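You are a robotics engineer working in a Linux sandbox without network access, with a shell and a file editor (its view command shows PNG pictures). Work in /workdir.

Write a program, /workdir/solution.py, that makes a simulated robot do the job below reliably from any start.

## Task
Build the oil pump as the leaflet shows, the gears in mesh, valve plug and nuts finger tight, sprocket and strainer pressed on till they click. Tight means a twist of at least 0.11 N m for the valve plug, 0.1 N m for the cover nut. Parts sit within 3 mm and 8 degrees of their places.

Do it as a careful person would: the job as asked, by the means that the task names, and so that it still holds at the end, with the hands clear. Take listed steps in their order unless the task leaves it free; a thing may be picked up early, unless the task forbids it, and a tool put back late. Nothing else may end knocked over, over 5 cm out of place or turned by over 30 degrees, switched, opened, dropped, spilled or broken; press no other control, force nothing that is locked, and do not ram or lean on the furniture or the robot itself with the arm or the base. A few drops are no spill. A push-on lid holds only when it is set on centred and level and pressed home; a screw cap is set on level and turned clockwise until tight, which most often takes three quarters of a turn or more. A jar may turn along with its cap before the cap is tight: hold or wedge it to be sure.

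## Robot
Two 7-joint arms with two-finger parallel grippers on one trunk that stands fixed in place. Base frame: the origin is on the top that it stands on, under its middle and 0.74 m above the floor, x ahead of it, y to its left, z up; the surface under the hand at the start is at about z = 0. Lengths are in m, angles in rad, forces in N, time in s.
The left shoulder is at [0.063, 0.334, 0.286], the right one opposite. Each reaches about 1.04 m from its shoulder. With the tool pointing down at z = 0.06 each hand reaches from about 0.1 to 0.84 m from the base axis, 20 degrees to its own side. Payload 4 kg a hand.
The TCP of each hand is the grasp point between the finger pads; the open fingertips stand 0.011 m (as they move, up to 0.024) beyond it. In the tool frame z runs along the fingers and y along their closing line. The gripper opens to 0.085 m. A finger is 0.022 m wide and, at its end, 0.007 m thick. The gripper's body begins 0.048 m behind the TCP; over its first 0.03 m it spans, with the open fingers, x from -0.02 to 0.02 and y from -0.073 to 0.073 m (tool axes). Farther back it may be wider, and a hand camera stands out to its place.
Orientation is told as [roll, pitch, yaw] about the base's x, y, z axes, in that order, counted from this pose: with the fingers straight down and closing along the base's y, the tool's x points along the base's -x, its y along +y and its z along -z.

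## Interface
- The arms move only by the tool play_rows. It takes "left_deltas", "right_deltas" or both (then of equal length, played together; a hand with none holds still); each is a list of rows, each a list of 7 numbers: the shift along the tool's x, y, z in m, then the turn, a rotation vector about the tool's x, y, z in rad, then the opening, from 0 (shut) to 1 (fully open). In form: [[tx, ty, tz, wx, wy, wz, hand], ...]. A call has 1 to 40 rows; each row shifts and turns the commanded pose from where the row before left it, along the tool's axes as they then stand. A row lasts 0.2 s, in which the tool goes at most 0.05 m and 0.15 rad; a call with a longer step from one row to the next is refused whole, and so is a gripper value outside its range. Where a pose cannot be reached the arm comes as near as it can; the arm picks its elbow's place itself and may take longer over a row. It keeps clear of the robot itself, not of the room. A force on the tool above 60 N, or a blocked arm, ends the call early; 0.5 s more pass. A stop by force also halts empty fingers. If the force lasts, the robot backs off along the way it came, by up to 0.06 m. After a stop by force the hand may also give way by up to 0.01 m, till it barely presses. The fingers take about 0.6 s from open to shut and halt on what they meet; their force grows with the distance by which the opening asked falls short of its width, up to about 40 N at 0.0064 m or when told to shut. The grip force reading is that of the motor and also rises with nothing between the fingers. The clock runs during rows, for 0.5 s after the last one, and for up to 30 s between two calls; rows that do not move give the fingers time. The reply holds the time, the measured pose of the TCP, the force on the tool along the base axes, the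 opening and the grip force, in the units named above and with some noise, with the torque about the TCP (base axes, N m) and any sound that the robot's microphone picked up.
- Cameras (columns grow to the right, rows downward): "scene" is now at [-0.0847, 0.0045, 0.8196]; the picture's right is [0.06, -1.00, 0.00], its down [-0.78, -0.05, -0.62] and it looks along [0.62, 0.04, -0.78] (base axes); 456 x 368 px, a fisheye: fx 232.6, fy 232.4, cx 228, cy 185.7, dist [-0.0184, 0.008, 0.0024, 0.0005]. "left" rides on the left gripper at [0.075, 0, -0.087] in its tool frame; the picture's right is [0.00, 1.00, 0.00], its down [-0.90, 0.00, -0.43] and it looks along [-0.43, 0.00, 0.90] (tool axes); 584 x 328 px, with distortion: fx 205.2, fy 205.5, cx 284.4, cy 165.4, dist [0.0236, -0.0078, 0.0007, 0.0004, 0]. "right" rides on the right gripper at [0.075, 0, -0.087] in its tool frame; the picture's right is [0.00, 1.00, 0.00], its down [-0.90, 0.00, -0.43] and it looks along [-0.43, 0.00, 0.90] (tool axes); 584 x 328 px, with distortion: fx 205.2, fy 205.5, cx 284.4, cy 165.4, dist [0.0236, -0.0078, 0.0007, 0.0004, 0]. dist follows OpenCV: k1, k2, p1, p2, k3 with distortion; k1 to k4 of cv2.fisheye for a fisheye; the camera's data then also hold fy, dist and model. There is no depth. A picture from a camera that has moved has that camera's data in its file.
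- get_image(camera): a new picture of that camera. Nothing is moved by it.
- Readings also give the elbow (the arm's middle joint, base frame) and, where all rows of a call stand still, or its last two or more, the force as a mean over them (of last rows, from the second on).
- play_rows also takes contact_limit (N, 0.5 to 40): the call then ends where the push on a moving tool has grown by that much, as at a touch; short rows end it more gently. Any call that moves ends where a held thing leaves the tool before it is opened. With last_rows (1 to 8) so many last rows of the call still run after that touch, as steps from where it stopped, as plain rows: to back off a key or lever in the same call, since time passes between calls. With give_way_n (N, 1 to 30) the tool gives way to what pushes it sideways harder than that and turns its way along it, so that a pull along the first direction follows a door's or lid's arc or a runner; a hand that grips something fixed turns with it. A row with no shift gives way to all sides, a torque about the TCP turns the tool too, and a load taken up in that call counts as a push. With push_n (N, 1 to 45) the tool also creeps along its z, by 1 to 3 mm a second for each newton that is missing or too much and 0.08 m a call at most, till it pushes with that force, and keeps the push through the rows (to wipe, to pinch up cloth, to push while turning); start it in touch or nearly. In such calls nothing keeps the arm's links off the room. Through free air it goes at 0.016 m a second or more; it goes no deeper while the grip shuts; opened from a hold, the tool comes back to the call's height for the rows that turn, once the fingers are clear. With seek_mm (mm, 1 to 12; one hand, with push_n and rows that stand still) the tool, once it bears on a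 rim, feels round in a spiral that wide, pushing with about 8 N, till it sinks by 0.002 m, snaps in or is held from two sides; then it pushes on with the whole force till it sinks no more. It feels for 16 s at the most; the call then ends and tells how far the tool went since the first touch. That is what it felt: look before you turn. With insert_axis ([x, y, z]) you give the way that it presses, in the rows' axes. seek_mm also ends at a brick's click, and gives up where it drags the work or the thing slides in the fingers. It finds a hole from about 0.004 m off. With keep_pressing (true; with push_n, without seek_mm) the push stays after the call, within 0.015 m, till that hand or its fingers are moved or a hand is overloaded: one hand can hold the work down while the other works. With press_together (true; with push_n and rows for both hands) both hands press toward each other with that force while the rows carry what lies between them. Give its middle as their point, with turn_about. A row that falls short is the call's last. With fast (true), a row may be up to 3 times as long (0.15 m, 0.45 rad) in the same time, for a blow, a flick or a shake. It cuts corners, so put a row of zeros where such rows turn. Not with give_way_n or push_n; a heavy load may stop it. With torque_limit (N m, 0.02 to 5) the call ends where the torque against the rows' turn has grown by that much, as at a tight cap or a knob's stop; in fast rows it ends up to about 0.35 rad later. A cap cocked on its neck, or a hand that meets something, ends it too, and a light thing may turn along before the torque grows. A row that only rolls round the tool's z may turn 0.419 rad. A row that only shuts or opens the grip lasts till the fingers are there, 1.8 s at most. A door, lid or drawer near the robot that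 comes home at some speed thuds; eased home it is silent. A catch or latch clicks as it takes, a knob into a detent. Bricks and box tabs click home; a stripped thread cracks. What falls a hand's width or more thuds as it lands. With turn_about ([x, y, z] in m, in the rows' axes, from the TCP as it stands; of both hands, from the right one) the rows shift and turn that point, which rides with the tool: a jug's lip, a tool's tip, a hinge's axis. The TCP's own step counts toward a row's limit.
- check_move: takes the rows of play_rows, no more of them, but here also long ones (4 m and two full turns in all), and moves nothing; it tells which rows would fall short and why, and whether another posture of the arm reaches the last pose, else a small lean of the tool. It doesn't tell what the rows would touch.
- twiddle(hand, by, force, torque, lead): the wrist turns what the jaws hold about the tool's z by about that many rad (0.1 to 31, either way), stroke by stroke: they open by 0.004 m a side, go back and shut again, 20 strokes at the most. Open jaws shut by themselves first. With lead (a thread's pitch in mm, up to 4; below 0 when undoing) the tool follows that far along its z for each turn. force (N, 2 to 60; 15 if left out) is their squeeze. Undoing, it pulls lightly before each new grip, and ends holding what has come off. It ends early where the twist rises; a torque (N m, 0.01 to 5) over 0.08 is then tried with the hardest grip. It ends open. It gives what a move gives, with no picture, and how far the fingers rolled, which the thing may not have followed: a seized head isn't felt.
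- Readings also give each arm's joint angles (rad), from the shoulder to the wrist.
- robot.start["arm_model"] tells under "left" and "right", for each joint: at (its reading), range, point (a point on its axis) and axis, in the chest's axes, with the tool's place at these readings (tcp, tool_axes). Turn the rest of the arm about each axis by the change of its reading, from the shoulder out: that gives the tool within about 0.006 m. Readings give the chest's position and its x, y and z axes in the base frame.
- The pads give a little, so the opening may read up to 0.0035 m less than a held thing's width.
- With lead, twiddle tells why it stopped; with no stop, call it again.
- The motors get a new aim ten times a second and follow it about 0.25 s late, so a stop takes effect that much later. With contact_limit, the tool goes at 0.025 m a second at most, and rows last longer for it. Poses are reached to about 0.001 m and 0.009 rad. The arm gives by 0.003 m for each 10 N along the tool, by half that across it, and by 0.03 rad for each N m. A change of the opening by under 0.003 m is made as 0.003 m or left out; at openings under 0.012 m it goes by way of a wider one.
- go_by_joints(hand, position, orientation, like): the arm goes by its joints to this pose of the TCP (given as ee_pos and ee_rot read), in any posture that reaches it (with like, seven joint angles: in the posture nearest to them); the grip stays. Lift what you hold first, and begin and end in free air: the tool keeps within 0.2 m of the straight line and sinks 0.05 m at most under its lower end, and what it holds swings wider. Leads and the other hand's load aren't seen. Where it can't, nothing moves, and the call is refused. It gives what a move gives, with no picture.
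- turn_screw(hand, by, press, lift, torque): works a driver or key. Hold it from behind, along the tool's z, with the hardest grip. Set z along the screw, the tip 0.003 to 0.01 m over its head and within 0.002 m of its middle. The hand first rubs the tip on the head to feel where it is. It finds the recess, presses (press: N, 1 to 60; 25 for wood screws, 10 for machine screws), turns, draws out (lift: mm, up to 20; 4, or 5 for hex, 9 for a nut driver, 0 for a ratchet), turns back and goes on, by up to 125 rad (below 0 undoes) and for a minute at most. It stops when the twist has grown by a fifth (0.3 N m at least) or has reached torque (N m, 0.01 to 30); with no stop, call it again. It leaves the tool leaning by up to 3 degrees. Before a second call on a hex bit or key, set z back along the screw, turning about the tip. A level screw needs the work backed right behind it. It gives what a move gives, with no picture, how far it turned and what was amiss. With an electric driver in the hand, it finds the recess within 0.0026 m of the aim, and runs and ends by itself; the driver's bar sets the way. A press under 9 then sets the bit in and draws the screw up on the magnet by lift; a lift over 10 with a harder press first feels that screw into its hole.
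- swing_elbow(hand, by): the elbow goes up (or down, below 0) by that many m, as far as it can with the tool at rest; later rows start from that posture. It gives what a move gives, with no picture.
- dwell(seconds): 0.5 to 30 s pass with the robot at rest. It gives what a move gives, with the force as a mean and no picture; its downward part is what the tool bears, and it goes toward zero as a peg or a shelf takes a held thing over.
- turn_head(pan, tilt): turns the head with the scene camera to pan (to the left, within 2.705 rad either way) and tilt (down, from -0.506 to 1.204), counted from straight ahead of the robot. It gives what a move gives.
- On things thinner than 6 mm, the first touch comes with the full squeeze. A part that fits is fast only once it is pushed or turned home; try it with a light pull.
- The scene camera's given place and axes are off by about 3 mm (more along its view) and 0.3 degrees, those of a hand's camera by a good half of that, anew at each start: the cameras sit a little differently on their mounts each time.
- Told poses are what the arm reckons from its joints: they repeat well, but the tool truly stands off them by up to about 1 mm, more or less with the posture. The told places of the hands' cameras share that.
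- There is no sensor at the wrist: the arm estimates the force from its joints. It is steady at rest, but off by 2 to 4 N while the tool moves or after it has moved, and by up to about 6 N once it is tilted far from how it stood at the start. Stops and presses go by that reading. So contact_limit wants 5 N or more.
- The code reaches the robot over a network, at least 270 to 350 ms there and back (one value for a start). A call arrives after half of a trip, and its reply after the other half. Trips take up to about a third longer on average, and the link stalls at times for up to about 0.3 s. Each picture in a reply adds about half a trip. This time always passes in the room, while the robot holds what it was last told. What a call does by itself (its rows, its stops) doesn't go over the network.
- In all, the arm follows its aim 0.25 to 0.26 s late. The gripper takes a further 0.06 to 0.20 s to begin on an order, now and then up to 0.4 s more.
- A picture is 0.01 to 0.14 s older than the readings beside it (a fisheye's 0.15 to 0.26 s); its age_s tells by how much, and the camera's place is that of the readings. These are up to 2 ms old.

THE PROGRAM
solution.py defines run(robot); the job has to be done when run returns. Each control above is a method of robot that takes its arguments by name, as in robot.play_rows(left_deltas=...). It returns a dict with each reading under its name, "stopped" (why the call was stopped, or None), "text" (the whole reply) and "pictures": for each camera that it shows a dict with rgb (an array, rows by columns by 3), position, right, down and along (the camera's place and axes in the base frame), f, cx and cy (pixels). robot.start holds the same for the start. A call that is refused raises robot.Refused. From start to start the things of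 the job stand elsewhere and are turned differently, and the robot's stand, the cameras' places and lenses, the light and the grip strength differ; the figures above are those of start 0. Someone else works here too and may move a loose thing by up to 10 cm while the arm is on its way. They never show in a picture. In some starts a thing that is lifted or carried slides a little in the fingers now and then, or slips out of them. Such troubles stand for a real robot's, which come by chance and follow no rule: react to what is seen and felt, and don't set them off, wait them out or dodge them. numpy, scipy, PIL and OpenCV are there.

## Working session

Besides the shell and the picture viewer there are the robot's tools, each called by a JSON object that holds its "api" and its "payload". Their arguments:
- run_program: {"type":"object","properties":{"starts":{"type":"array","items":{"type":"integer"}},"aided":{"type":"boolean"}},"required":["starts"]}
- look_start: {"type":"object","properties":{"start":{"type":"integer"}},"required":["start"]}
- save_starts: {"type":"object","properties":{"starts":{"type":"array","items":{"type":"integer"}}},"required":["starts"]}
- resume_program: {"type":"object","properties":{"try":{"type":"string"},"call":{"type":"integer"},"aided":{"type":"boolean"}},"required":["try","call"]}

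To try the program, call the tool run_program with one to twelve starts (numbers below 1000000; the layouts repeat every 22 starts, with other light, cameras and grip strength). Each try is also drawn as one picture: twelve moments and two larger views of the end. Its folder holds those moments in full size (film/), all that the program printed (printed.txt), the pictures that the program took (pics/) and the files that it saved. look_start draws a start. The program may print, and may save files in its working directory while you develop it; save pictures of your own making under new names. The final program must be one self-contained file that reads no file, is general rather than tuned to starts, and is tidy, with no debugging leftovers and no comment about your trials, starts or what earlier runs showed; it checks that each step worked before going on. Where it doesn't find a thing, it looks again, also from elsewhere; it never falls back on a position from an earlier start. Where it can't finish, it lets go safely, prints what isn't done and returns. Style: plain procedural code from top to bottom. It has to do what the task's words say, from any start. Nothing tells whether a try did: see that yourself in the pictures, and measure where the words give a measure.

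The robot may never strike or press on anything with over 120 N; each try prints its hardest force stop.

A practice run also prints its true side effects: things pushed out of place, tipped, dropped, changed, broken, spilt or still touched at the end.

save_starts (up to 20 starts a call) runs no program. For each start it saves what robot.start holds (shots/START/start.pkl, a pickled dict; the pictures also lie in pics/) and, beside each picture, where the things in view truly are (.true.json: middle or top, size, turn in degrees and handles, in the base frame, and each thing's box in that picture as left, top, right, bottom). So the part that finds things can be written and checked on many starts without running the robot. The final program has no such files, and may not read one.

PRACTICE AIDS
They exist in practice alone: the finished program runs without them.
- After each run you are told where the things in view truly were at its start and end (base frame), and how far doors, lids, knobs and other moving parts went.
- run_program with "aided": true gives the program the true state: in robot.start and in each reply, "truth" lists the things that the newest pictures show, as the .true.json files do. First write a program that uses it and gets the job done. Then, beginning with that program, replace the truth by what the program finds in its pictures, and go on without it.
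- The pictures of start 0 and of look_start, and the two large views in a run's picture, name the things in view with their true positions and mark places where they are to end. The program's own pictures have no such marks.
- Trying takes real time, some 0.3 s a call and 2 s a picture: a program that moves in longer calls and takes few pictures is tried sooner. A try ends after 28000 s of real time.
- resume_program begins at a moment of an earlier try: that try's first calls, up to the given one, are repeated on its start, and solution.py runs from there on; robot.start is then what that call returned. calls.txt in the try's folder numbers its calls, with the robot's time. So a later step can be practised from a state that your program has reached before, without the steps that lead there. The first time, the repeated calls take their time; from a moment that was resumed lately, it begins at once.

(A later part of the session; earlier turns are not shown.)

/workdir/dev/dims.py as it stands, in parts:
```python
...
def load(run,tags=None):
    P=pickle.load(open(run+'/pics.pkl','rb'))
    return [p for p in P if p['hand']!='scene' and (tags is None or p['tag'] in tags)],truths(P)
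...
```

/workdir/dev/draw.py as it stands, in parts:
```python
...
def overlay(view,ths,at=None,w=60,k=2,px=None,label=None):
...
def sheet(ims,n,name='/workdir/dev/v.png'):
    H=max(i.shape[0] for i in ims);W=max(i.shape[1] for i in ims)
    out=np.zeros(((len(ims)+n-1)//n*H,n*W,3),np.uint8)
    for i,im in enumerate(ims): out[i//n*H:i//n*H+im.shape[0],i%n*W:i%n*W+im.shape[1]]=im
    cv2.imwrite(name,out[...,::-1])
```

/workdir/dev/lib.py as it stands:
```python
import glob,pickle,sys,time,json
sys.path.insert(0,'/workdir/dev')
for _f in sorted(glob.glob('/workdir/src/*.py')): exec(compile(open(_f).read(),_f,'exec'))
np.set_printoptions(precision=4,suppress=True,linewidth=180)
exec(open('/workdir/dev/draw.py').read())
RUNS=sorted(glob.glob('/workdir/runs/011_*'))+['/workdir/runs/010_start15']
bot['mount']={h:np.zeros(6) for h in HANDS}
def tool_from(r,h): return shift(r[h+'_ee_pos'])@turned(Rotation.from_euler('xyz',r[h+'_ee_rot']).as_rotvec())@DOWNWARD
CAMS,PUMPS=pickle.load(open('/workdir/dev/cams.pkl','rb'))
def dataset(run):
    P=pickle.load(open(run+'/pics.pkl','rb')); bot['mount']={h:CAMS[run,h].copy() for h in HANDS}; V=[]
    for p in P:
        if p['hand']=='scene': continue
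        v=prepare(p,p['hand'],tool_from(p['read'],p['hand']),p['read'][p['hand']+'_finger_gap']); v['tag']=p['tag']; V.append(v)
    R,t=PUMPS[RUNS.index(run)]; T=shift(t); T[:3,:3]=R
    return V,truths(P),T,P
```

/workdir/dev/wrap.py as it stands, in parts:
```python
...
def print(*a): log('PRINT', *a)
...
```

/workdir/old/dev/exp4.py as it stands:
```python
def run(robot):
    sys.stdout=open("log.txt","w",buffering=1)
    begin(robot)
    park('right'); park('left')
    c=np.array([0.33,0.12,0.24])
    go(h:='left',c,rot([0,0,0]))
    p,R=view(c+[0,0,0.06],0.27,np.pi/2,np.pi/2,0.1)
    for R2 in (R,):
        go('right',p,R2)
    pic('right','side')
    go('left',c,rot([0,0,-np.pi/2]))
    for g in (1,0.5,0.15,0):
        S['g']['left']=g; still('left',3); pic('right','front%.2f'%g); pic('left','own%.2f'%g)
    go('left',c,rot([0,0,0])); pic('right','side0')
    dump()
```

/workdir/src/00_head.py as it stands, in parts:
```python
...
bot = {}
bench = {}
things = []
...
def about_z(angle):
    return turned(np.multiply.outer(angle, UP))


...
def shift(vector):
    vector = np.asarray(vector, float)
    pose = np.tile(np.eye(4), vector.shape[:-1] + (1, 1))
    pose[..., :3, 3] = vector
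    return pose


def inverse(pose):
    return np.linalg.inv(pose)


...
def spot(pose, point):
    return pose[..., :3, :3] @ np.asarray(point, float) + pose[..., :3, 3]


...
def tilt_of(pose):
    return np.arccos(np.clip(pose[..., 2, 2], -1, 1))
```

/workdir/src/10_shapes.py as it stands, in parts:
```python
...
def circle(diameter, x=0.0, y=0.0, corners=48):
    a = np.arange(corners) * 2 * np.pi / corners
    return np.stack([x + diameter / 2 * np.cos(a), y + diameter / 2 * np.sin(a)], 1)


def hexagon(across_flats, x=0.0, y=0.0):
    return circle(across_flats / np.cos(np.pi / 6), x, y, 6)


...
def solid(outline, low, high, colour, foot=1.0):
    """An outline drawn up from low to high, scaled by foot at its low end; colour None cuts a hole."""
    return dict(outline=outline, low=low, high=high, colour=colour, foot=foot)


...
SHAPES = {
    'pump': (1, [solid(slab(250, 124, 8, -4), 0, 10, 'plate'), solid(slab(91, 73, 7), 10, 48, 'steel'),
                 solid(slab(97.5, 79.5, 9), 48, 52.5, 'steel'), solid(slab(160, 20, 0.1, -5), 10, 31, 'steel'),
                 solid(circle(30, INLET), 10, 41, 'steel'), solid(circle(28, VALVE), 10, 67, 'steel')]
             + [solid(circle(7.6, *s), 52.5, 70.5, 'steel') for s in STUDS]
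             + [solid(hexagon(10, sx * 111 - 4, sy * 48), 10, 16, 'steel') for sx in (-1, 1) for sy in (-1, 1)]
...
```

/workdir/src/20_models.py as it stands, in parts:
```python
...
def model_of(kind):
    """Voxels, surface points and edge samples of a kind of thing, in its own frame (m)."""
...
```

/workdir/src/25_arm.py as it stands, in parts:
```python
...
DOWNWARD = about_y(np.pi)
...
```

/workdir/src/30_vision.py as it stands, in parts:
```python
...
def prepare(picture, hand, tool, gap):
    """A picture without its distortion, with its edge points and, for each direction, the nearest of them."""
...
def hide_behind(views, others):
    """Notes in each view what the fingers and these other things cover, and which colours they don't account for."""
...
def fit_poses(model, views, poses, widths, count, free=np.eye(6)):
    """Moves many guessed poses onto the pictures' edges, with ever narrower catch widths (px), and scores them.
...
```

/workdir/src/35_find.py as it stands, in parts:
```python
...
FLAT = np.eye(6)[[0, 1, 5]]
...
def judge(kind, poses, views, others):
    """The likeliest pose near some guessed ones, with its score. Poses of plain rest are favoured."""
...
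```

```bash
cd /workdir; awk '$1>=383 && $1<=470' runs/018_start5/log.txt | grep -E "\. (play|twid)|> (insert|screw|grasp)" | sed -e 's/stopped in row//; s/the force on the tool changed by as much as was asked.*//' | cut -c1-260 | sed -n '1,22p;33,62p'; cd runs/018_start5/ov; ls | tr '\n' ' ' | cut -c1-900
```

```text
 384  867.3       . play_r l 1r [-0.1 -0.1 14.7]  (284.5 -322.1 58.0 t179.6 y84.0) gap 26.7 F [ 0.5 -1.3 -0.3]  
 385  868.5       . play_r l 1r [-0.2  0.5  0.4]  (283.6 -321.4 56.4 t179.8 y83.9) gap 26.4 F [ 0.9 -0.2  0.1]  
 386  869.6       . play_r l 1r [ 0.4 -0.5 -1.2]  (284.6 -321.9 58.2 t179.8 y83.5) gap 26.7 F [ 0.2 -0.1  0. ]  
 387  871.7       . play_r l 2r [ 0.   0.6 30.6] {'contact_limit': 7} (283.8 -321.8 27.3 t179.9 y83.7) gap 26.4 F [ 0.6 -0.3  0.5]  
 388  873.1       . play_r l 2r [0. 0. 0.]  (283.8 -321.9 27.7 t179.9 y83.7) gap 12.9 F [ 0.6 -0.2  0.7]  
 389  874.9       . play_r l 4r [  0.    0.1 -40. ]  (283.6 -321.9 68.4 t179.8 y83.7) gap 12.9 F [-0.2 -1.   0.6]  
 389  874.9   > insert left <24> 0.0072 0.0085 0.0020
 390  876.5       . play_r l 3r [  0.1   0.1 -61.3]  (284.1 -321.5 129.3 t179.9 y83.7) gap 12.9 F [-0.4 -1.4  0.2]  
 392  881.2       . play_r l 1r [-0.  -0.1 20.2]  (257.0 -124.7 109.8 t179.7 y89.8) gap 12.9 F [ 0.1 -0.2  1. ]  
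 394  884.0      . play_r l 6r [11.3  0.1  5.7]  (258.5 -134.3 102.4 t150.6 y-258.7) gap 12.9 F [-0.5 -2.   2.1]  
 395  885.1      . play_r l 1r [0.4 0.7 0.5]  (257.4 -134.3 101.2 t151.3 y-259.1) gap 12.9 F [ 0.8 -2.3  1.7]  
 396  886.1      . play_r l 1r [ 0.1 -0.5 -0.6]  (258.6 -135.3 101.7 t150.9 y-258.7) gap 12.9 F [ 0.5 -1.8  0.8]  
 397  887.7      . play_r l 1r [ 5.1  1.4 11. ] {'contact_limit': 7} (258.1 -135.1 96.9 t150.8 y-258.7) gap 12.9 F [ 0.  -3.   2.7] STOP  1 (left hand): 
 398  902.7       . play_r l 3r [0. 0. 0.] {'seek_mm': 4, 'push_n': 8, 'insert_axis': [0.483, 0.068, 0.873]} (258.8 -136.7 90.6 t150.9 y-257.2) gap 12.9 F [ 1.5 -3.4  2.2] STOP  3 (left hand): it sank and bears again, or is held from two sides; the commanded p
 399  903.8      . play_r l 1r [0.5 0.1 1. ] {'contact_limit': 7} (258.8 -136.7 90.6 t150.8 y-257.3) gap 12.9 F [ 1.2 -2.4  4.2]  
 399  903.8   > screw_tight left nut(256.8 -127.1 82.9 t28.8 y17.8) s0.62 (257.4 -123.7 62.8 t0.0 y30.2)
 400  905.6      . play_r l 5r [0. 0. 0.] {'push_n': 6} (258.8 -136.8 90.5 t150.8 y-257.3) gap 12.9 F [ 1.2 -2.   6.2]  
 401  950.8      . twiddl l  {'by': 31, 'force': 15, 'torque': 0.2, 'lead': 1.25} (261.4 -142.0 96.7 t151.0 y-248.4) gap 0.0 F [ 0.6 -2.   1.7] STOP the grip shut on nothing fingers rolled: 2.985
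 402  953.1      . twiddl l  {'by': 31, 'force': 15, 'torque': 0.2, 'lead': 1.25} (261.4 -142.1 96.7 t151.0 y-248.4) gap 0.0 F [ 0.6 -2.2  1.9] STOP the jaws are shut, and hold nothing fingers rolled: 0.0
 403  955.5      . twiddl l  {'by': 31, 'force': 15, 'torque': 0.2, 'lead': 1.25} (261.4 -142.0 96.7 t151.0 y-248.4) gap 0.0 F [ 0.7 -1.9  1.7] STOP the jaws are shut, and hold nothing fingers rolled: 0.0
 404  957.8      . twiddl l  {'by': 31, 'force': 15, 'torque': 0.2, 'lead': 1.25} (261.4 -142.1 96.7 t151.0 y-248.5) gap 0.0 F [ 0.5 -2.   1.7] STOP the jaws are shut, and hold nothing fingers rolled: 0.0
 405  960.2      . twiddl l  {'by': 31, 'force': 15, 'torque': 0.2, 'lead': 1.25} (261.4 -142.1 96.7 t151.0 y-248.4) gap 0.0 F [ 0.8 -1.9  1.6] STOP the jaws are shut, and hold nothing fingers rolled: 0.0
 422  988.6        . play_r l 7r [ -0.  150.2  -0.6]  (180.9 -113.6 161.1 t179.8 y89.9) gap 85.1 F [-0.5  0.1 -0.8]  
 426  999.6        . play_r r 1r [-0.2 -0.2 13.5]  (448.2 -343.1 99.2 t179.9 y-179.9) gap 85.1 F [-0.8  0.4 -0.2]  
 428 1002.0        . play_r r 5r [74.8 75.4 -0.5]  (522.6 -419.1 100.0 t180.0 y-179.9) gap 85.1 F [0.4 1.7 0.8]  
 430 1004.6        . play_r r 6r [  -5.3 -138.6    0.2]  (487.4 -282.6 100.2 t179.7 y-150.2) gap 85.1 F [-0.7 -0.7  0.7]  
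 431 1004.6    > grasp nut(533.0 -343.5 -0.2 t0.0 y9.8) s0.64 plan[right c1.11 w13.0 gap27.0 (0.0 -0.0 27.9 t180.0 y-180.0)] <3>
 432 1007.6       . play_r r 2r [0. 0. 0.]  (487.5 -282.9 100.1 t179.7 y-150.3) gap 26.7 F [-0.7 -0.7  1. ]  
 433 1009.0       . play_r r 2r [  0.1   0.1 -26.3]  (487.9 -282.8 126.7 t179.7 y-150.4) gap 26.7 F [-0.9  1.  -0.8]  
 435 1013.4       . play_r r 3r [-0.3 -0.4 54. ] {'contact_limit': 10} (533.0 -343.2 71.5 t179.7 y-170.1) gap 26.7 F [0.  1.3 0.5]  
 437 1015.1       . play_r r 1r [-0.1  0.2 13.9]  (532.5 -343.8 58.4 t179.9 y-168.8) gap 26.7 F [0.3 0.4 0.6]  
 438 1016.1       . play_r r 1r [ 0.5 -0.3  0.8]  (533.6 -342.8 58.0 t179.9 y-168.8) gap 26.7 F [0.8 1.9 0. ]  
 439 1017.2       . play_r r 1r [-0.7  0.5  0.4]  (532.0 -343.6 57.2 t179.6 y-168.8) gap 26.7 F [-0.7 -0.3 -0.4]  
 440 1019.2       . play_r r 2r [ 0.9  0.2 29.6] {'contact_limit': 7} (533.4 -343.7 27.3 t179.8 y-168.8) gap 26.7 F [-0.7  2.4  1.2]  
 441 1020.9       . play_r r 2r [0. 0. 0.]  (533.5 -343.6 27.6 t179.8 y-168.8) gap 12.9 F [-0.6  2.2  1.6]  
 442 1022.5       . play_r r 4r [ -0.2   0.  -40. ]  (533.5 -343.9 68.4 t179.8 y-168.8) gap 12.9 F [-0.1 -0.7 -0.5]  
 442 1022.5   > insert right <24> 0.0072 0.0085 0.0020
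 443 1024.1       . play_r r 3r [ -0.2  -0.  -61.2]  (533.0 -343.6 129.3 t179.8 y-168.8) gap 12.9 F [-0.8 -0.5 -1.5]  
 445 1029.1       . play_r r 1r [-0.3 -0.  19.7]  (257.3 -124.4 110.3 t179.5 y-180.1) gap 12.9 F [ 0.3 -0.8  0.6]  
 447 1031.0      . play_r r 2r [-1.5  0.1  5.4]  (256.6 -125.3 104.4 t174.6 y-180.1) gap 12.9 F [0.1 0.1 0. ]  
 448 1032.0      . play_r r 1r [-0.7 -0.8 -0.5]  (255.9 -123.7 104.5 t174.1 y-179.5) gap 12.9 F [ 0.1  0.9 -0.2]  
 449 1033.0      . play_r r 1r [ 0.   0.8 -0.3]  (255.5 -124.7 105.5 t174.1 y-179.5) gap 12.9 F [ 0.7 -1.   0.5]  
 450 1034.5      . play_r r 1r [-0.9 -0.2 12.8] {'contact_limit': 7} (256.5 -124.1 97.1 t174.7 y-179.5) gap 12.9 F [0.  0.4 0.5] STOP  1 (right hand): 
 450 1034.5   > screw_tight right nut(256.3 -124.2 82.4 t6.0 y-0.6) s0.64 (257.8 -124.2 62.8 t0.0 y-0.2)
 451 1036.4      . play_r r 5r [0. 0. 0.] {'push_n': 6} (256.4 -123.9 97.0 t174.6 y-179.5) gap 12.9 F [-0.6  0.5  6. ]  
 452 1097.5      . twiddl r  {'by': 31, 'force': 15, 'torque': 0.2, 'lead': 1.25} (256.2 -124.2 94.6 t174.5 y0.1) gap 20.1 F [ 0.1 -0.1  0.8]  fingers rolled: 15.708
 453 1168.1      . twiddl r  {'by': 31, 'force': 15, 'torque': 0.2, 'lead': 1.25} (256.8 -124.2 94.1 t174.3 y0.0) gap 20.1 F [-0.5 -0.8  0.6]  fingers rolled: 15.708
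 454 1196.0      . twiddl r  {'by': 31, 'force': 15, 'torque': 0.2, 'lead': 1.25} (255.7 -124.4 96.5 t173.7 y73.9) gap 0.0 F [1.5 0.  2.2] STOP the grip shut on nothing fingers rolled: 2.356
 455 1198.3      . twiddl r  {'by': 31, 'force': 15, 'torque': 0.2, 'lead': 1.25} (255.6 -124.5 96.5 t173.7 y73.9) gap 0.0 F [-0.1 -0.3  1.3] STOP the jaws are shut, and hold nothing fingers rolled: 0.0
 456 1200.6      . twiddl r  {'by': 31, 'force': 15, 'torque': 0.2, 'lead': 1.25} (255.7 -124.5 96.5 t173.7 y73.9) gap 0.0 F [ 0.2 -0.1  1. ] STOP the jaws are shut, and hold nothing fingers rolled: 0.0
 457 1203.0      . twiddl r  {'by': 31, 'force': 15, 'torque': 0.2, 'lead': 1.25} (255.7 -124.5 96.5 t173.7 y73.9) gap 0.0 F [0.1 0.  1. ] STOP the jaws are shut, and hold nothing fingers rolled: 0.0
 458 1205.3      . twiddl r  {'by': 31, 'force': 15, 'torque': 0.2, 'lead': 1.25} (255.7 -124.5 96.5 t173.7 y73.9) gap 0.0 F [ 0.2 -0.1  1.1] STOP the jaws are shut, and hold nothing fingers rolled: 0.0
0051_inspect.jpg 0066_grip_spindle.jpg 0081_home_spindle.jpg 0087_inspect.jpg 0103_grip_idler_gear.jpg 0116_home_idler_gear.jpg 0122_inspect.jpg 0135_grip_drive_gear.jpg 0148_home_drive_gear.jpg 0156_inspect.jpg 0171_grip_piston.jpg 0185_home_piston.jpg 0198_inspect.jpg 0214_grip_spring.jpg 0227_home_spring.jpg 0237_inspect.jpg 0250_grip_plug.jpg 0267_inspect.jpg 0282_grip_plug.jpg 0298_home_plug.jpg 0304_inspect.jpg 0317_grip_gasket.jpg 0330_home_gasket.jpg 0339_inspect.jpg 0353_grip_cover.jpg 0366_home_cover.jpg 0378_inspect.jpg 0393_grip_nut.jpg 0417_home_nut.jpg 0423_inspect.jpg 0431_inspect.jpg 0446_grip_nut.jpg 0468_home_nut.jpg 0475_inspect.jpg 0494_inspect.jpg 0505_grip_nut.jpg 0522_inspect.jpg 0537_grip_nut.jpg 0545_grip_nut.jpg 0553_grip_nut.jpg 0559_grip_nut.jpg 0574_inspect.jpg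 0589_grip_nut.jpg 0597_grip_nut.jpg 0605_grip_nut.jpg 0627_home_nut.jpg 0633_inspect.jpg 0652_inspe
```

```bash
cd /workdir; cat > dev/mont.py <<'EOF'
import sys,cv2,numpy as np
n=int(sys.argv[1]); ims=[cv2.imread(f) for f in sys.argv[2:]]
rows=[ims[i:i+n] for i in range(0,len(ims),n)]
W=max(sum(i.shape[1] for i in r) for r in rows); out=np.zeros((sum(max(i.shape[0] for i in r) for r in rows),W,3),np.uint8); y=0
for r in rows:
    x=0
    for i in r: out[y:y+i.shape[0],x:x+i.shape[1]]=i; x+=i.shape[1]
    y+=max(i.shape[0] for i in r)
cv2.imwrite('/workdir/dev/v.png',out)
EOF
cd runs/018_start5/ov; python3 /workdir/dev/mont.py 2 0393_grip_nut.jpg 0446_grip_nut.jpg 0537_grip_nut.jpg 0505_grip_nut.jpg 0468_home_nut.jpg
```

```text
(no output)
```

View /workdir/dev/v.png

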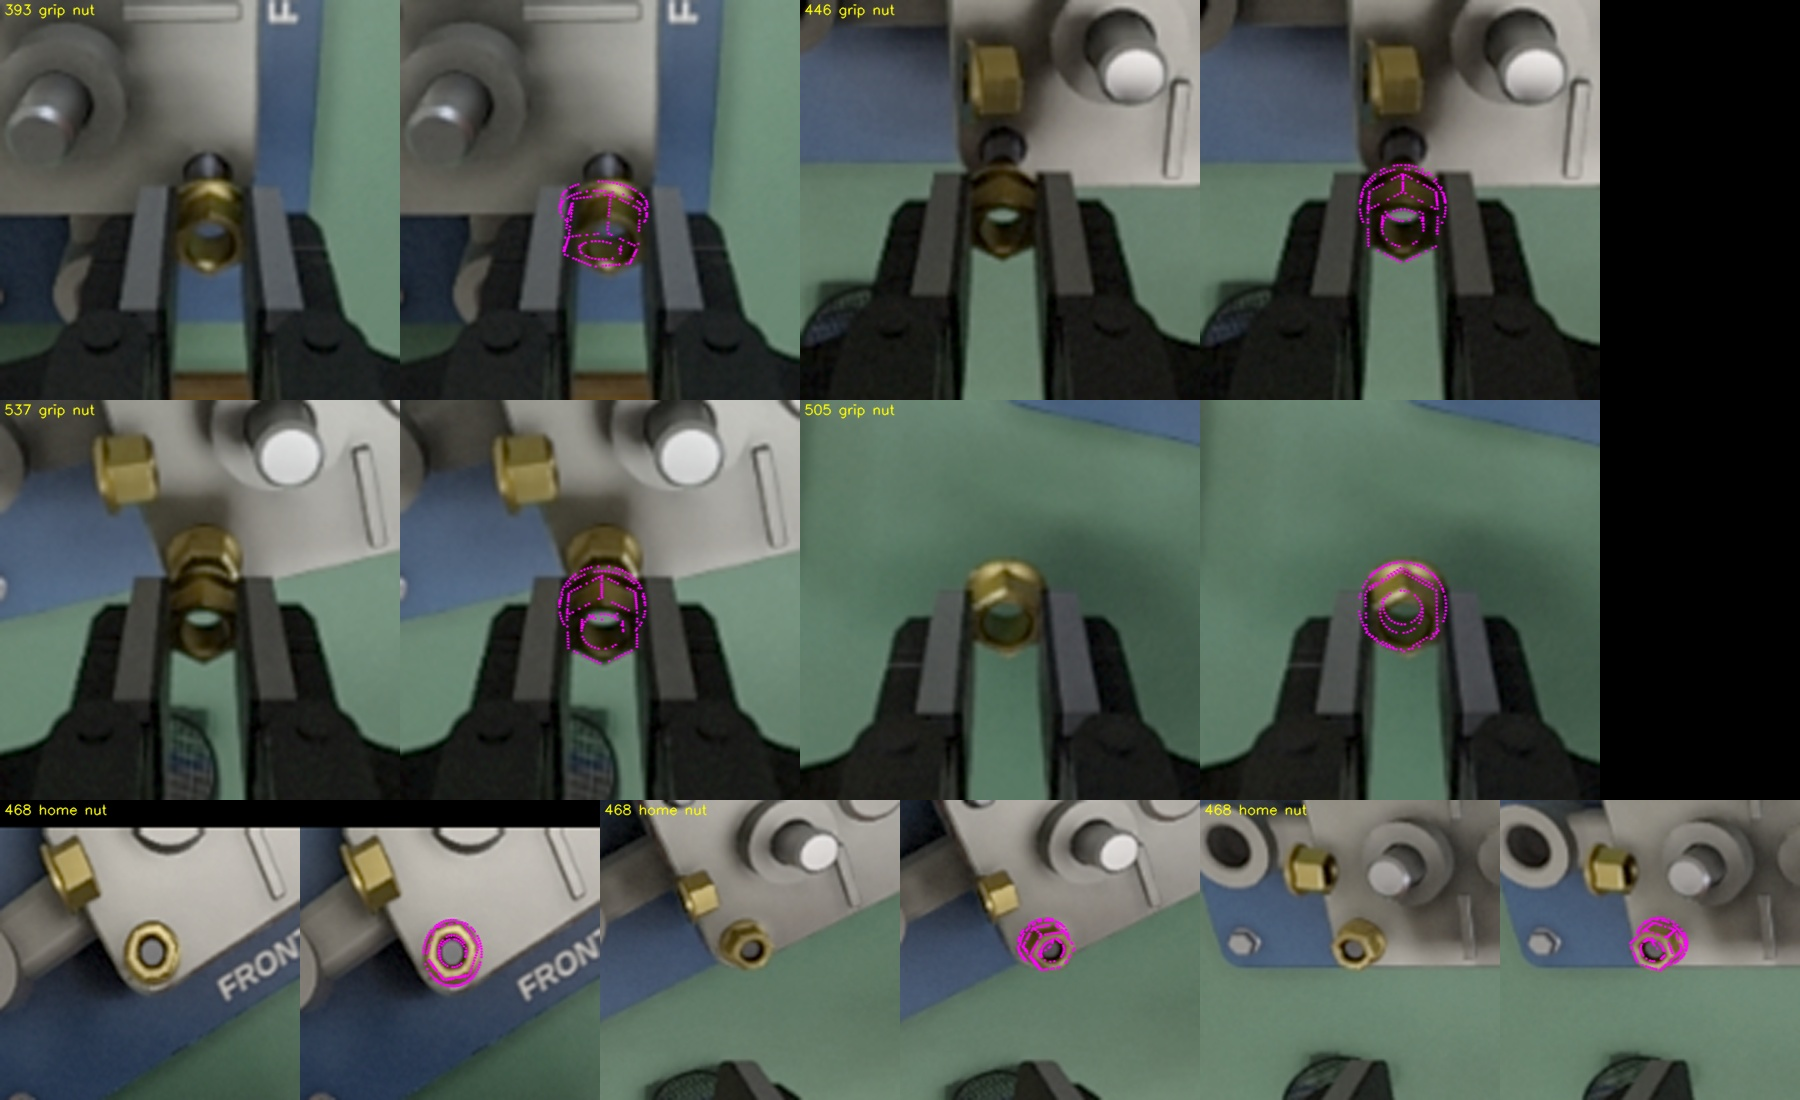

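```bash
cd /workdir; cat >> dev/lib.py <<'EOF'
def load_state(run,n=0):
    S=pickle.load(open('%s/state_%d.pkl'%(run,n),'rb')); things[:]=S['things']; bench.update(S['bench']); bot.update(S['bot']); return S
def load_view(run,n):
    p=pickle.load(open('%s/pk/%04d.pkl'%(run,n),'rb')); p['rgb']=cv2.imdecode(p['rgb'],1); h=p['hand']
    v=prepare(p,h,tool_from(p['read'],h),p['read'][h+'_finger_gap']); v['truth']=p['truth']; v['read']=p['read']; return v
def pics_of(run): return sorted(int(f[-8:-4]) for f in glob.glob(run+'/pk/*.pkl'))
def pz(T): return '(%.1f %.1f %.1f t%.1f y%.1f)' % (*(T[:3, 3] * 1e3), np.degrees(tilt_of(T)), np.degrees(np.arctan2(T[1, 0] - T[0, 1], T[0, 0] + T[1, 1])) if T[2,2]>-0.5 else np.degrees(np.arctan2(T[1, 1], T[0, 1])) - 90)
EOF
cat > dev/t11.py <<'EOF'
exec(open('/workdir/dev/lib.py').read())
run='runs/018_start5'; load_state(run,8)
P=pics_of(run); print([n for n in P if 370<n<470])
ims=[]
for ns,at in (((374,376,378,383),(0.284,-0.322,0.005)),((427,429,431,436),(0.533,-0.3435,0.005))):
    V=[load_view(run,n) for n in P if ns[0]-2<=n<=ns[-1]+1]
    g=judge('nut',shift([at[0],at[1],0])[None]@about_z(np.radians([0,20,40])),V,[]); print(pz(g['pose']),g['score'],len(V))
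    ims+=[overlay(v,[],at,24,px=400) for v in V[-4:]]+[overlay(v,[g],at,24,px=400) for v in V[-4:]]
sheet(ims,4)
print([t for t in V[-1]['truth'] if 'nut' in t['name']][:1])
EOF
python3 dev/t11.py
```

```text
[374, 378, 383, 393, 413, 415, 417, 419, 421, 423, 427, 429, 431, 436, 446, 464, 466, 468]Traceback (most recent call last):
  File "/workdir/dev/t11.py", line 7, in <module>
    g=judge('nut',shift([at[0],at[1],0])[None]@about_z(np.radians([0,20,40])),V,[]); print(pz(g['pose']),g['score'],len(V))
  File "/workdir/src/35_find.py", line 143, in judge
    score *= min(1, 0.3 + colour_share(kind, pose, views)) * np.interp(overlap(kind, pose, others), (0.1, 0.4), (1, 0.3))
                          ~~~~~~~~~~~~^^^^^^^^^^^^^^^^^^^
  File "/workdir/src/35_find.py", line 75, in colour_share
    own += sum(weight * colours_of(kind)[view[name][row[seen], column[seen]]].sum() for name, weight in (('labels', 0.4), ('fresh', 0.6)))
           ~~~^^^^^^^^^^^^^^^^^^^^^^^^^^^^^^^^^^^^^^^^^^^^^^^^^^^^^^^^^^^^^^^^^^^^^^^^^^^^^^^^^^^^^^^^^^^^^^^^^^^^^^^^^^^^^^^^^^^^^^^^^^^^
  File "/workdir/src/35_find.py", line 75, in <genexpr>
    own += sum(weight * colours_of(kind)[view[name][row[seen], column[seen]]].sum() for name, weight in (('labels', 0.4), ('fresh', 0.6)))
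                                         ~~~~^^^^^^
KeyError: 'fresh'
```

View /workdir/dev/v.png

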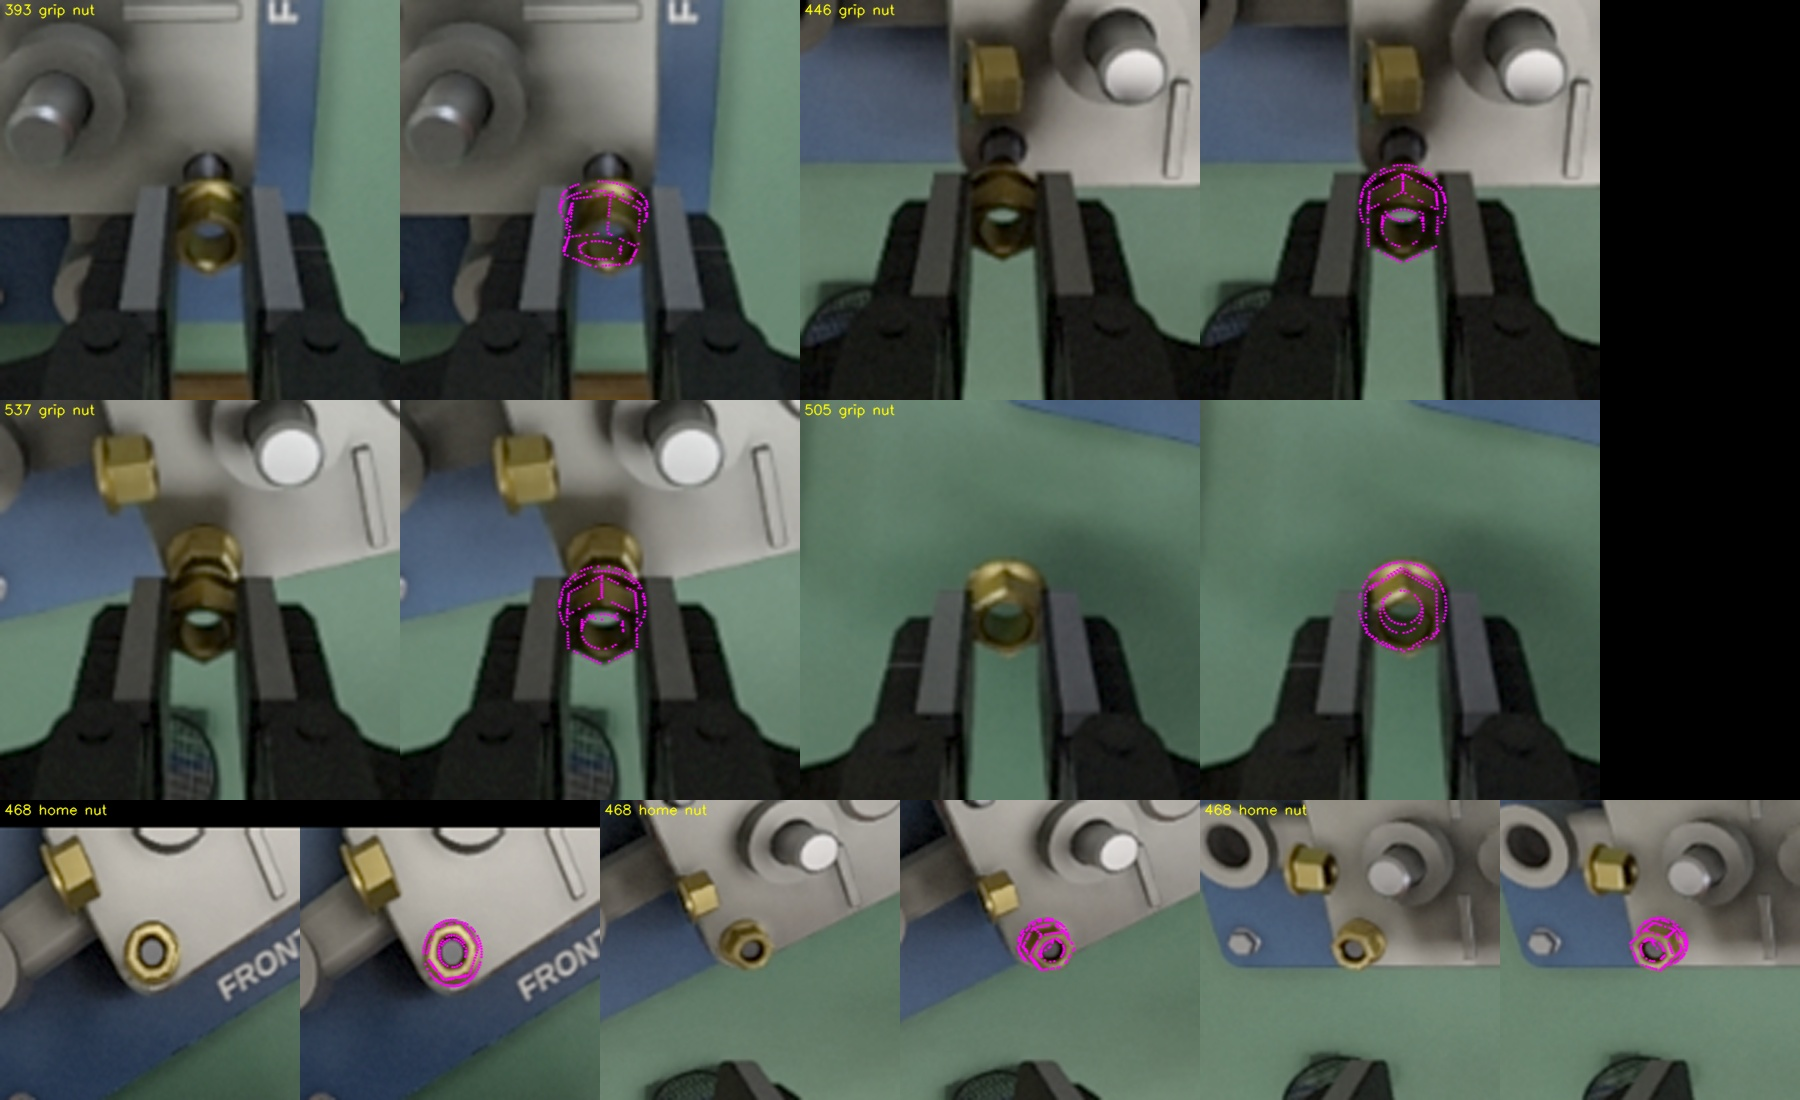

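```bash
cd /workdir; cat > dev/t11.py <<'EOF'
exec(open('/workdir/dev/lib.py').read())
run='runs/018_start5'; load_state(run,8)
ims=[]
for ns,at in (((374,378,383),(0.284,-0.322,0.005)),((427,429,436),(0.533,-0.3435,0.005))):
    V=[load_view(run,n) for n in ns]; hide_behind(V,[])
    g=judge('nut',shift([at[0],at[1],0])[None]@about_z(np.radians([0,20,40])),V,[]); print(pz(g['pose']),g['score'],len(V))
    ims+=[overlay(v,[],at,20,px=260) for v in V]+[overlay(v,[g],at,20,px=260) for v in V]
sheet(ims,6)
print([t for t in V[-1]['truth'] if 'nut' in t['name']][:1])
EOF
python3 dev/t11.py
```

```text
(284.3 -321.8 -0.2 t0.0 y22.5) 0.7262179129296593 3
(532.9 -343.4 -0.2 t0.0 y10.1) 0.6480660373413194 3
[{'name': 'cover nut', 'centre': [0.278, -0.122, 0.07], 'size': [0.017, 0.017, 0.01], 'yaw': 14.0, 'tilt': 101, 'foot_top_z': [0.058, 0.082]}]
```

View /workdir/dev/v.png

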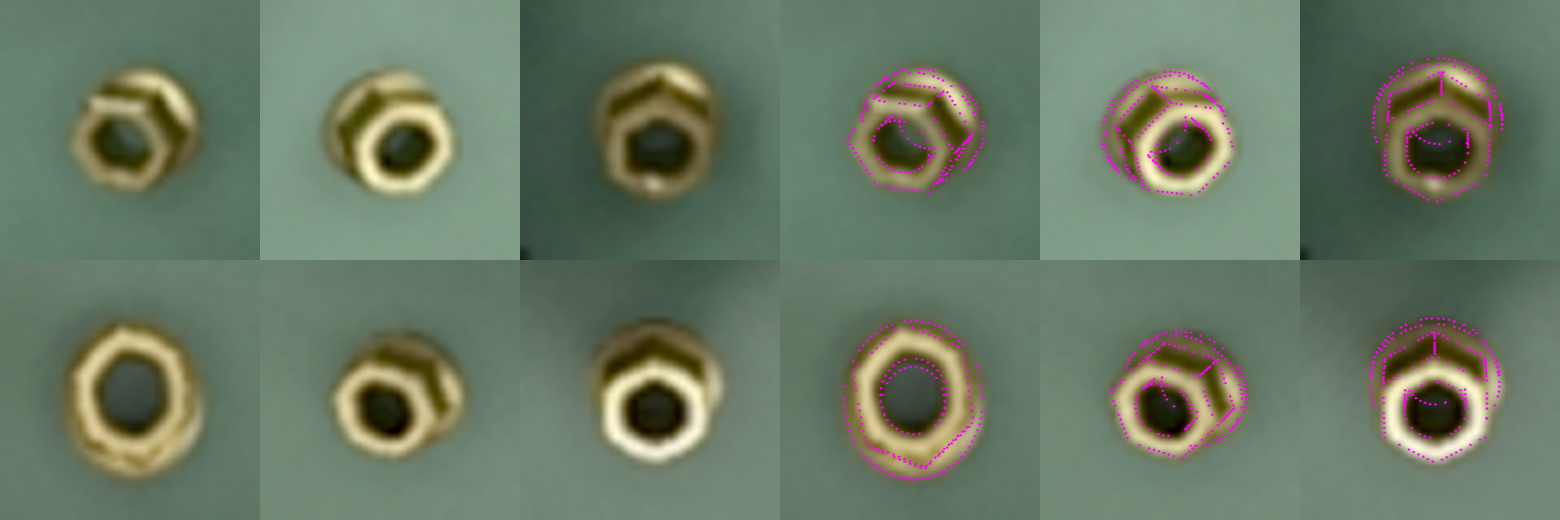

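```bash
cd /workdir; cat > dev/t11.py <<'EOF'
exec(open('/workdir/dev/lib.py').read())
D=[];M=[]
for run,ns in (('runs/018_start5',(393,446,537,666)),('runs/018_start0',(356,413,473,700)),('runs/018_start7',(424,486,574,687))):
    load_state(run,8)
    for n in ns:
        v=load_view(run,n); hide_behind([v],[]); D.append(v)
load_state('runs/018_start5',8)
for ns,at in (((374,378,383),(0.2843,-0.3218,22.5)),((427,429,431,436),(0.5329,-0.3434,10.1))):
    V=[load_view('runs/018_start5',n) for n in ns]; hide_behind(V,[]); M.append((V,shift([at[0],at[1],0])@about_z(np.radians(at[2]))))
prior=shift([0,0,0.0278])@DOWNWARD
def ev(p,show=False):
    fd,fh,af,h0,h,hole=p
    SHAPES['nut']=(6,[solid(circle(fd),0,fh,'brass'),solid(hexagon(af),fh,h,'brass'),solid(circle(hole),0,h,None)]); model_of.cache_clear(); m=model_of('nut')
    s=[];ims=[];off=[]
    for v in D:
        T=v['tool']; free=np.c_[T[:3,:2].T,np.zeros((2,3))]
        P,sc=fit_poses(m,[v],(T@prior)[None],(2,1.5,1,1,0.7),300,free); s.append(sc[0]); off.append((inverse(T)@P[0])[:2,3]*1e3)
        if show: ims+=[overlay(v,[],spot(T@prior,[0,0,.005]),24,px=250),overlay(v,[dict(kind='nut',pose=P[0])],spot(T@prior,[0,0,.005]),24,px=250)]
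    s2=[fit_poses(m,V,T[None],(2,1.5,1,1,0.7),300,FLAT)[1][0] for V,T in M]
    if show: sheet(ims,6); print(np.round(s,2),np.round(off,1).T)
    return np.mean(s),np.mean(s2)
p=[17,2,13,2,10,7.8]; print(ev(p))
for it in range(2):
  for i,vals in ((0,(16,16.5,17)),(1,(1,1.5,2,2.5)),(2,(12.2,12.6,13)),(4,(9,9.5,10)),(5,(7.4,7.8,8.2,8.6,9))):
    r=[ev(p[:i]+[x]+p[i+1:]) for x in vals]; p[i]=vals[int(np.argmax(np.sum(r,1)))]
    if it: print(i,vals,np.round(r,3).tolist())
print(p,ev(p,True))
EOF
python3 dev/t11.py
```

```text
(np.float64(0.25762070333249093), np.float64(0.4634954174943983))
0 (16, 16.5, 17) [[0.276, 0.501], [0.291, 0.496], [0.257, 0.493]]
1 (1, 1.5, 2, 2.5) [[0.273, 0.476], [0.279, 0.482], [0.289, 0.495], [0.291, 0.496]]
2 (12.2, 12.6, 13) [[0.253, 0.482], [0.271, 0.514], [0.291, 0.496]]
4 (9, 9.5, 10) [[0.285, 0.449], [0.272, 0.485], [0.291, 0.496]]
5 (7.4, 7.8, 8.2, 8.6, 9) [[0.257, 0.445], [0.262, 0.476], [0.277, 0.491], [0.291, 0.496], [0.284, 0.471]]
[0.22 0.44 0.41 0.42 0.2  0.17 0.36 0.25 0.16 0.18 0.41 0.29] [[-0.  -0.1  0.3 -1.7 -0.2  0.2 -0.6  0.6  0.9  0.4  0.   1.1]
 [-0.5 -0.2  0.2  0.1  0.7 -0.3 -0.   0.2 -0.9 -0.8 -0.2  0.5]]
[16.5, 2.5, 13, 2, 10, 8.6] (np.float64(0.2909096286097006), np.float64(0.4962713400887399))
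```

View /workdir/dev/v.png

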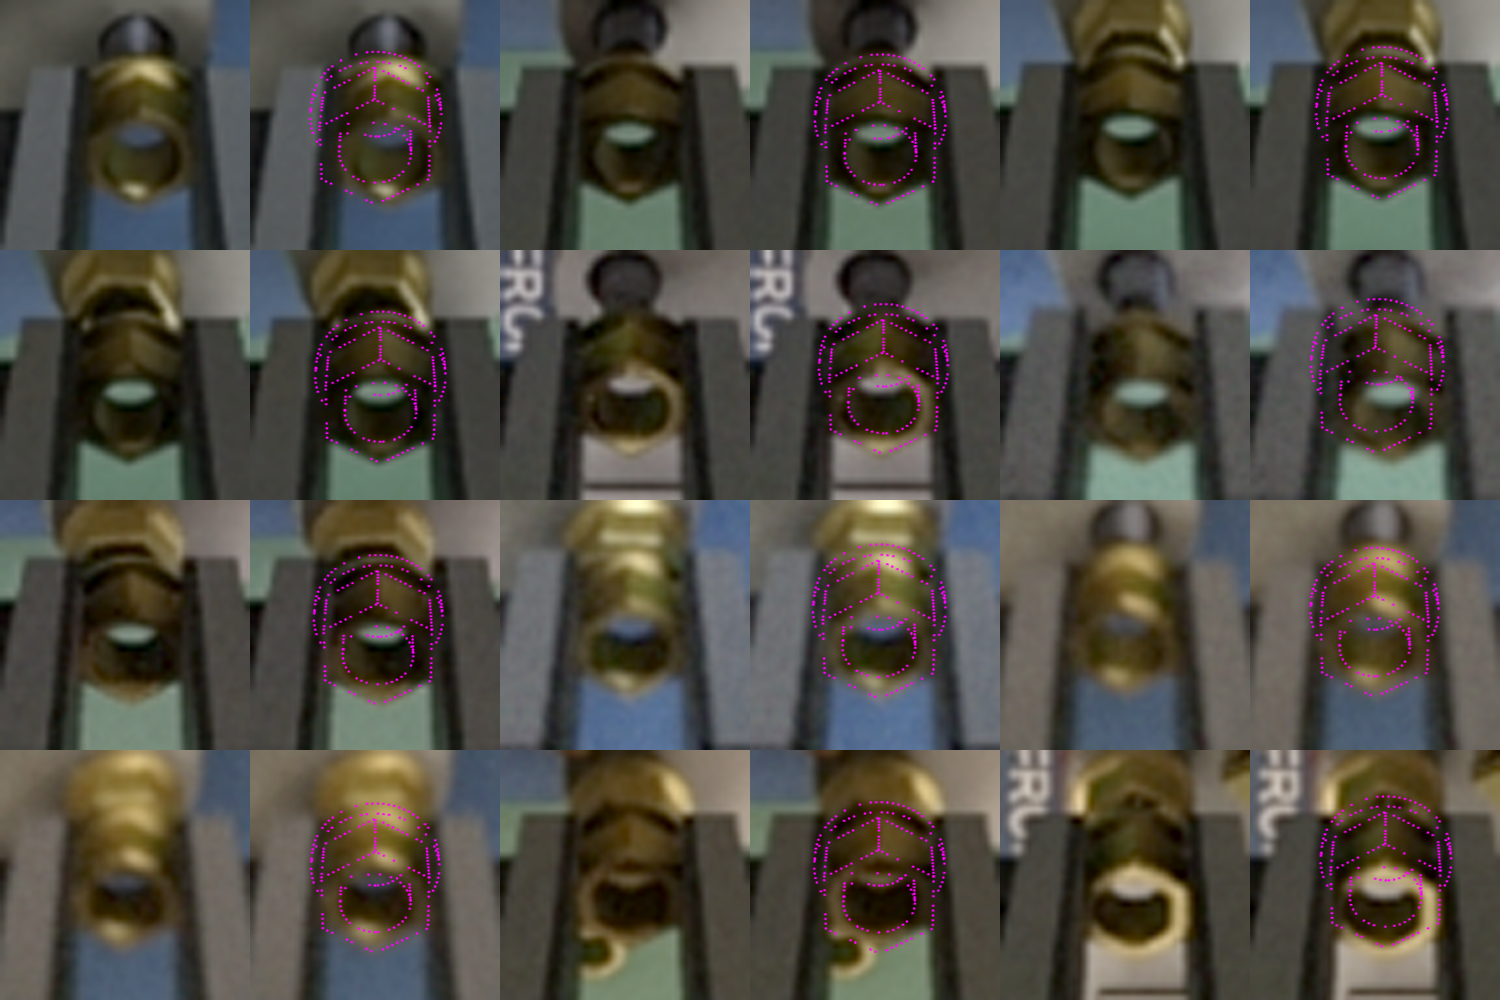

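```bash
cd /workdir; grep -h -B2 twiddl runs/018_start5/log.txt | grep -v "jaws are shut" | sed -n 1,6p | cut -c1-250;  grep -h twiddl runs/018_start[07]/log.txt | grep -v "jaws are shut" | cut -c1-250 | sed "s/{'by': //; s/'force.*}//" | head -24; grep -n -i -E "twid|rolled|nut" runs/016_start5/log.txt | cut -c1-260 | head -24; grep -n "twiddle" -B8 -A6 old/dev/exp4.py | head -60
```

```text
 285  568.0   > screw_tight left plug(285.2 -244.2 79.4 t0.0 y46.5) s0.73 (286.4 -243.8 58.0 t0.0 y44.9)
 286  569.8      . play_r l 5r [0. 0. 0.] {'push_n': 6} (287.1 -244.2 99.9 t179.8 y-256.7) gap 18.8 F [-1.6  1.1  5.8]  
 287  630.9      . twiddl l  {'by': 31, 'force': 15, 'torque': 0.2, 'lead': 1.5} (287.9 -243.5 96.4 t179.4 y-66.3) gap 28.7 F [ 1.6 -0.5  0.9]  fingers rolled: 15.533
 288  682.7      . twiddl l  {'by': 31, 'force': 15, 'torque': 0.2, 'lead': 1.5} (287.9 -243.7 94.1 t178.8 y-17.6) gap 28.7 F [ 0.4 -0.8 -0.7] STOP the twist at the wrist rose to the torque asked for fingers rolled: 8.936
 289  693.7      . twiddl l  {'by': 3, 'force': 15, 'torque': 0.2, 'lead': 1.5} (288.0 -243.8 94.2 t178.9 y-17.8) gap 28.7 F [ 0.1 -0.8  0.8] STOP the twist at the wrist rose to the torque asked for fingers rolled: 0.0
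--
 255  585.8      . twiddl r  31,  (286.2 -244.0 96.5 t179.5 y-58.4) gap 28.8 F [-2.3  0.7  1.5]  fingers rolled: 16.93
 256  636.4      . twiddl r  31,  (286.5 -244.6 95.3 t179.4 y55.5) gap 28.8 F [-0.7  0.7  0.3] STOP the twist at the wrist rose to the torque asked for fingers rolled: 8.308
 257  647.7      . twiddl r  3,  (286.6 -244.4 95.2 t179.3 y56.0) gap 28.8 F [-0.3  0.1  3.2] STOP the twist at the wrist rose to the torque asked for fingers rolled: 0.0
 364  883.2      . twiddl r  31,  (257.5 -108.7 95.0 t150.0 y-135.3) gap 0.0 F [-1.6 -0.6  1. ] STOP the grip shut on nothing fingers rolled: 6.807
 419 1032.7      . twiddl l  31,  (266.9 -125.4 101.3 t165.8 y-255.6) gap 0.0 F [ 2.4 -1.1  1. ] STOP the grip shut on nothing fingers rolled: 10.472
 721 1800.9      . twiddl l  31,  (243.0 -128.9 88.7 t161.6 y-150.0) gap 0.0 F [ 0.7 -1.1 -0.8] STOP the grip shut on nothing fingers rolled: 1.047
 304  675.8      . twiddl l  31,  (237.1 -193.7 96.5 t179.3 y-89.6) gap 28.9 F [-0.6  0.2 -0.6]  fingers rolled: 15.882
 305  726.9      . twiddl l  31,  (237.0 -194.1 95.3 t179.3 y-20.3) gap 28.9 F [1.  0.2 0.4] STOP the twist at the wrist rose to the torque asked for fingers rolled: 8.762
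 306  737.7      . twiddl l  3,  (237.3 -194.2 95.1 t179.3 y-20.5) gap 28.9 F [ 0.8 -0.1  0.6] STOP the twist at the wrist rose to the torque asked for fingers rolled: 0.0
 430 1025.9      . twiddl l  31,  (207.5 -69.2 102.1 t171.0 y-235.9) gap 0.0 F [-0.4 -0.6  0. ] STOP the grip shut on nothing fingers rolled: 10.559
 502 1208.8      . twiddl l  31,  (214.0 -59.6 100.4 t158.2 y-61.3) gap 0.0 F [1.1 0.7 2.1] STOP the grip shut on nothing fingers rolled: 3.211
 710 1760.6      . twiddl r  31,  (245.2 -95.6 107.8 t161.0 y-263.9) gap 85.1 F [-1.  -1.4 -0.1]  fingers rolled: 4.677
 711 1789.0      . twiddl r  31,  (247.6 -94.6 113.9 t160.9 y-209.5) gap 0.0 F [1.  0.1 0.4] STOP the grip shut on nothing fingers rolled: 2.129
1:nut right cost 2.86 gap 0.020
6:KEPT nut1 clock 406.1
11:KEPT nut2 clock 414.8
14:KEPT nut33 clock 416.3
17:  twiddle   t481 r [315.8, -201.2, 94.4] F [-1.7, 0.4, 0.2] Tz 0.14 gap 0.0201  fingers rolled: 16.93 strokes: 6
19:  twiddle   t551 r [316.5, -201.1, 90.4] F [-0.2, 0.8, -0.9] Tz 0.25 gap 0.0201  fingers rolled: 15.708 strokes: 6
21:  twiddle   t574 r [316.4, -200.2, 90.4] F [0.6, 0.2, 0.5] Tz 0.05 gap 0.0201 the twist at the wrist rose to the torque asked for fingers rolled: 1.239 strokes: 3 stopped: 
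24:KEPT nut53 clock 577.9
25:nut left cost 1.32 gap 0.027
30:KEPT nut1 clock 607.5
35:KEPT nut2 clock 620.6
38:KEPT nut30 clock 622.1
41:  twiddle   t687 l [258.6, -123.8, 93.6] F [0.1, -0.3, 0.1] Tz -0.11 gap 0.0201  fingers rolled: 17.802 strokes: 6
43:  twiddle   t757 l [258.2, -124.1, 90.3] F [-0.6, -0.9, -0.9] Tz -0.01 gap 0.0201  fingers rolled: 15.533 strokes: 6
45:  twiddle   t780 l [258.1, -123.8, 90.4] F [0.1, -1.2, 1.4] Tz 0.07 gap 0.0201 the twist at the wrist rose to the torque asked for fingers rolled: 0.733 strokes: 2 stopped: 
48:KEPT nut50 clock 784.8
```

```bash
cd /workdir/runs/018_start5/ov; python3 /workdir/dev/mont.py 2 0066_grip* 0103_grip* 0135_grip* 0171_grip* 0214_grip* 0282_grip* 0317_grip* 0353_grip*; cp /workdir/dev/v.png /workdir/dev/v2.png; python3 /workdir/dev/mont.py 1 0185_home* ../../018_start0/ov/0193_home* 0227_home* ../../018_start7/ov/0225_home*
```

```text
(no output)
```

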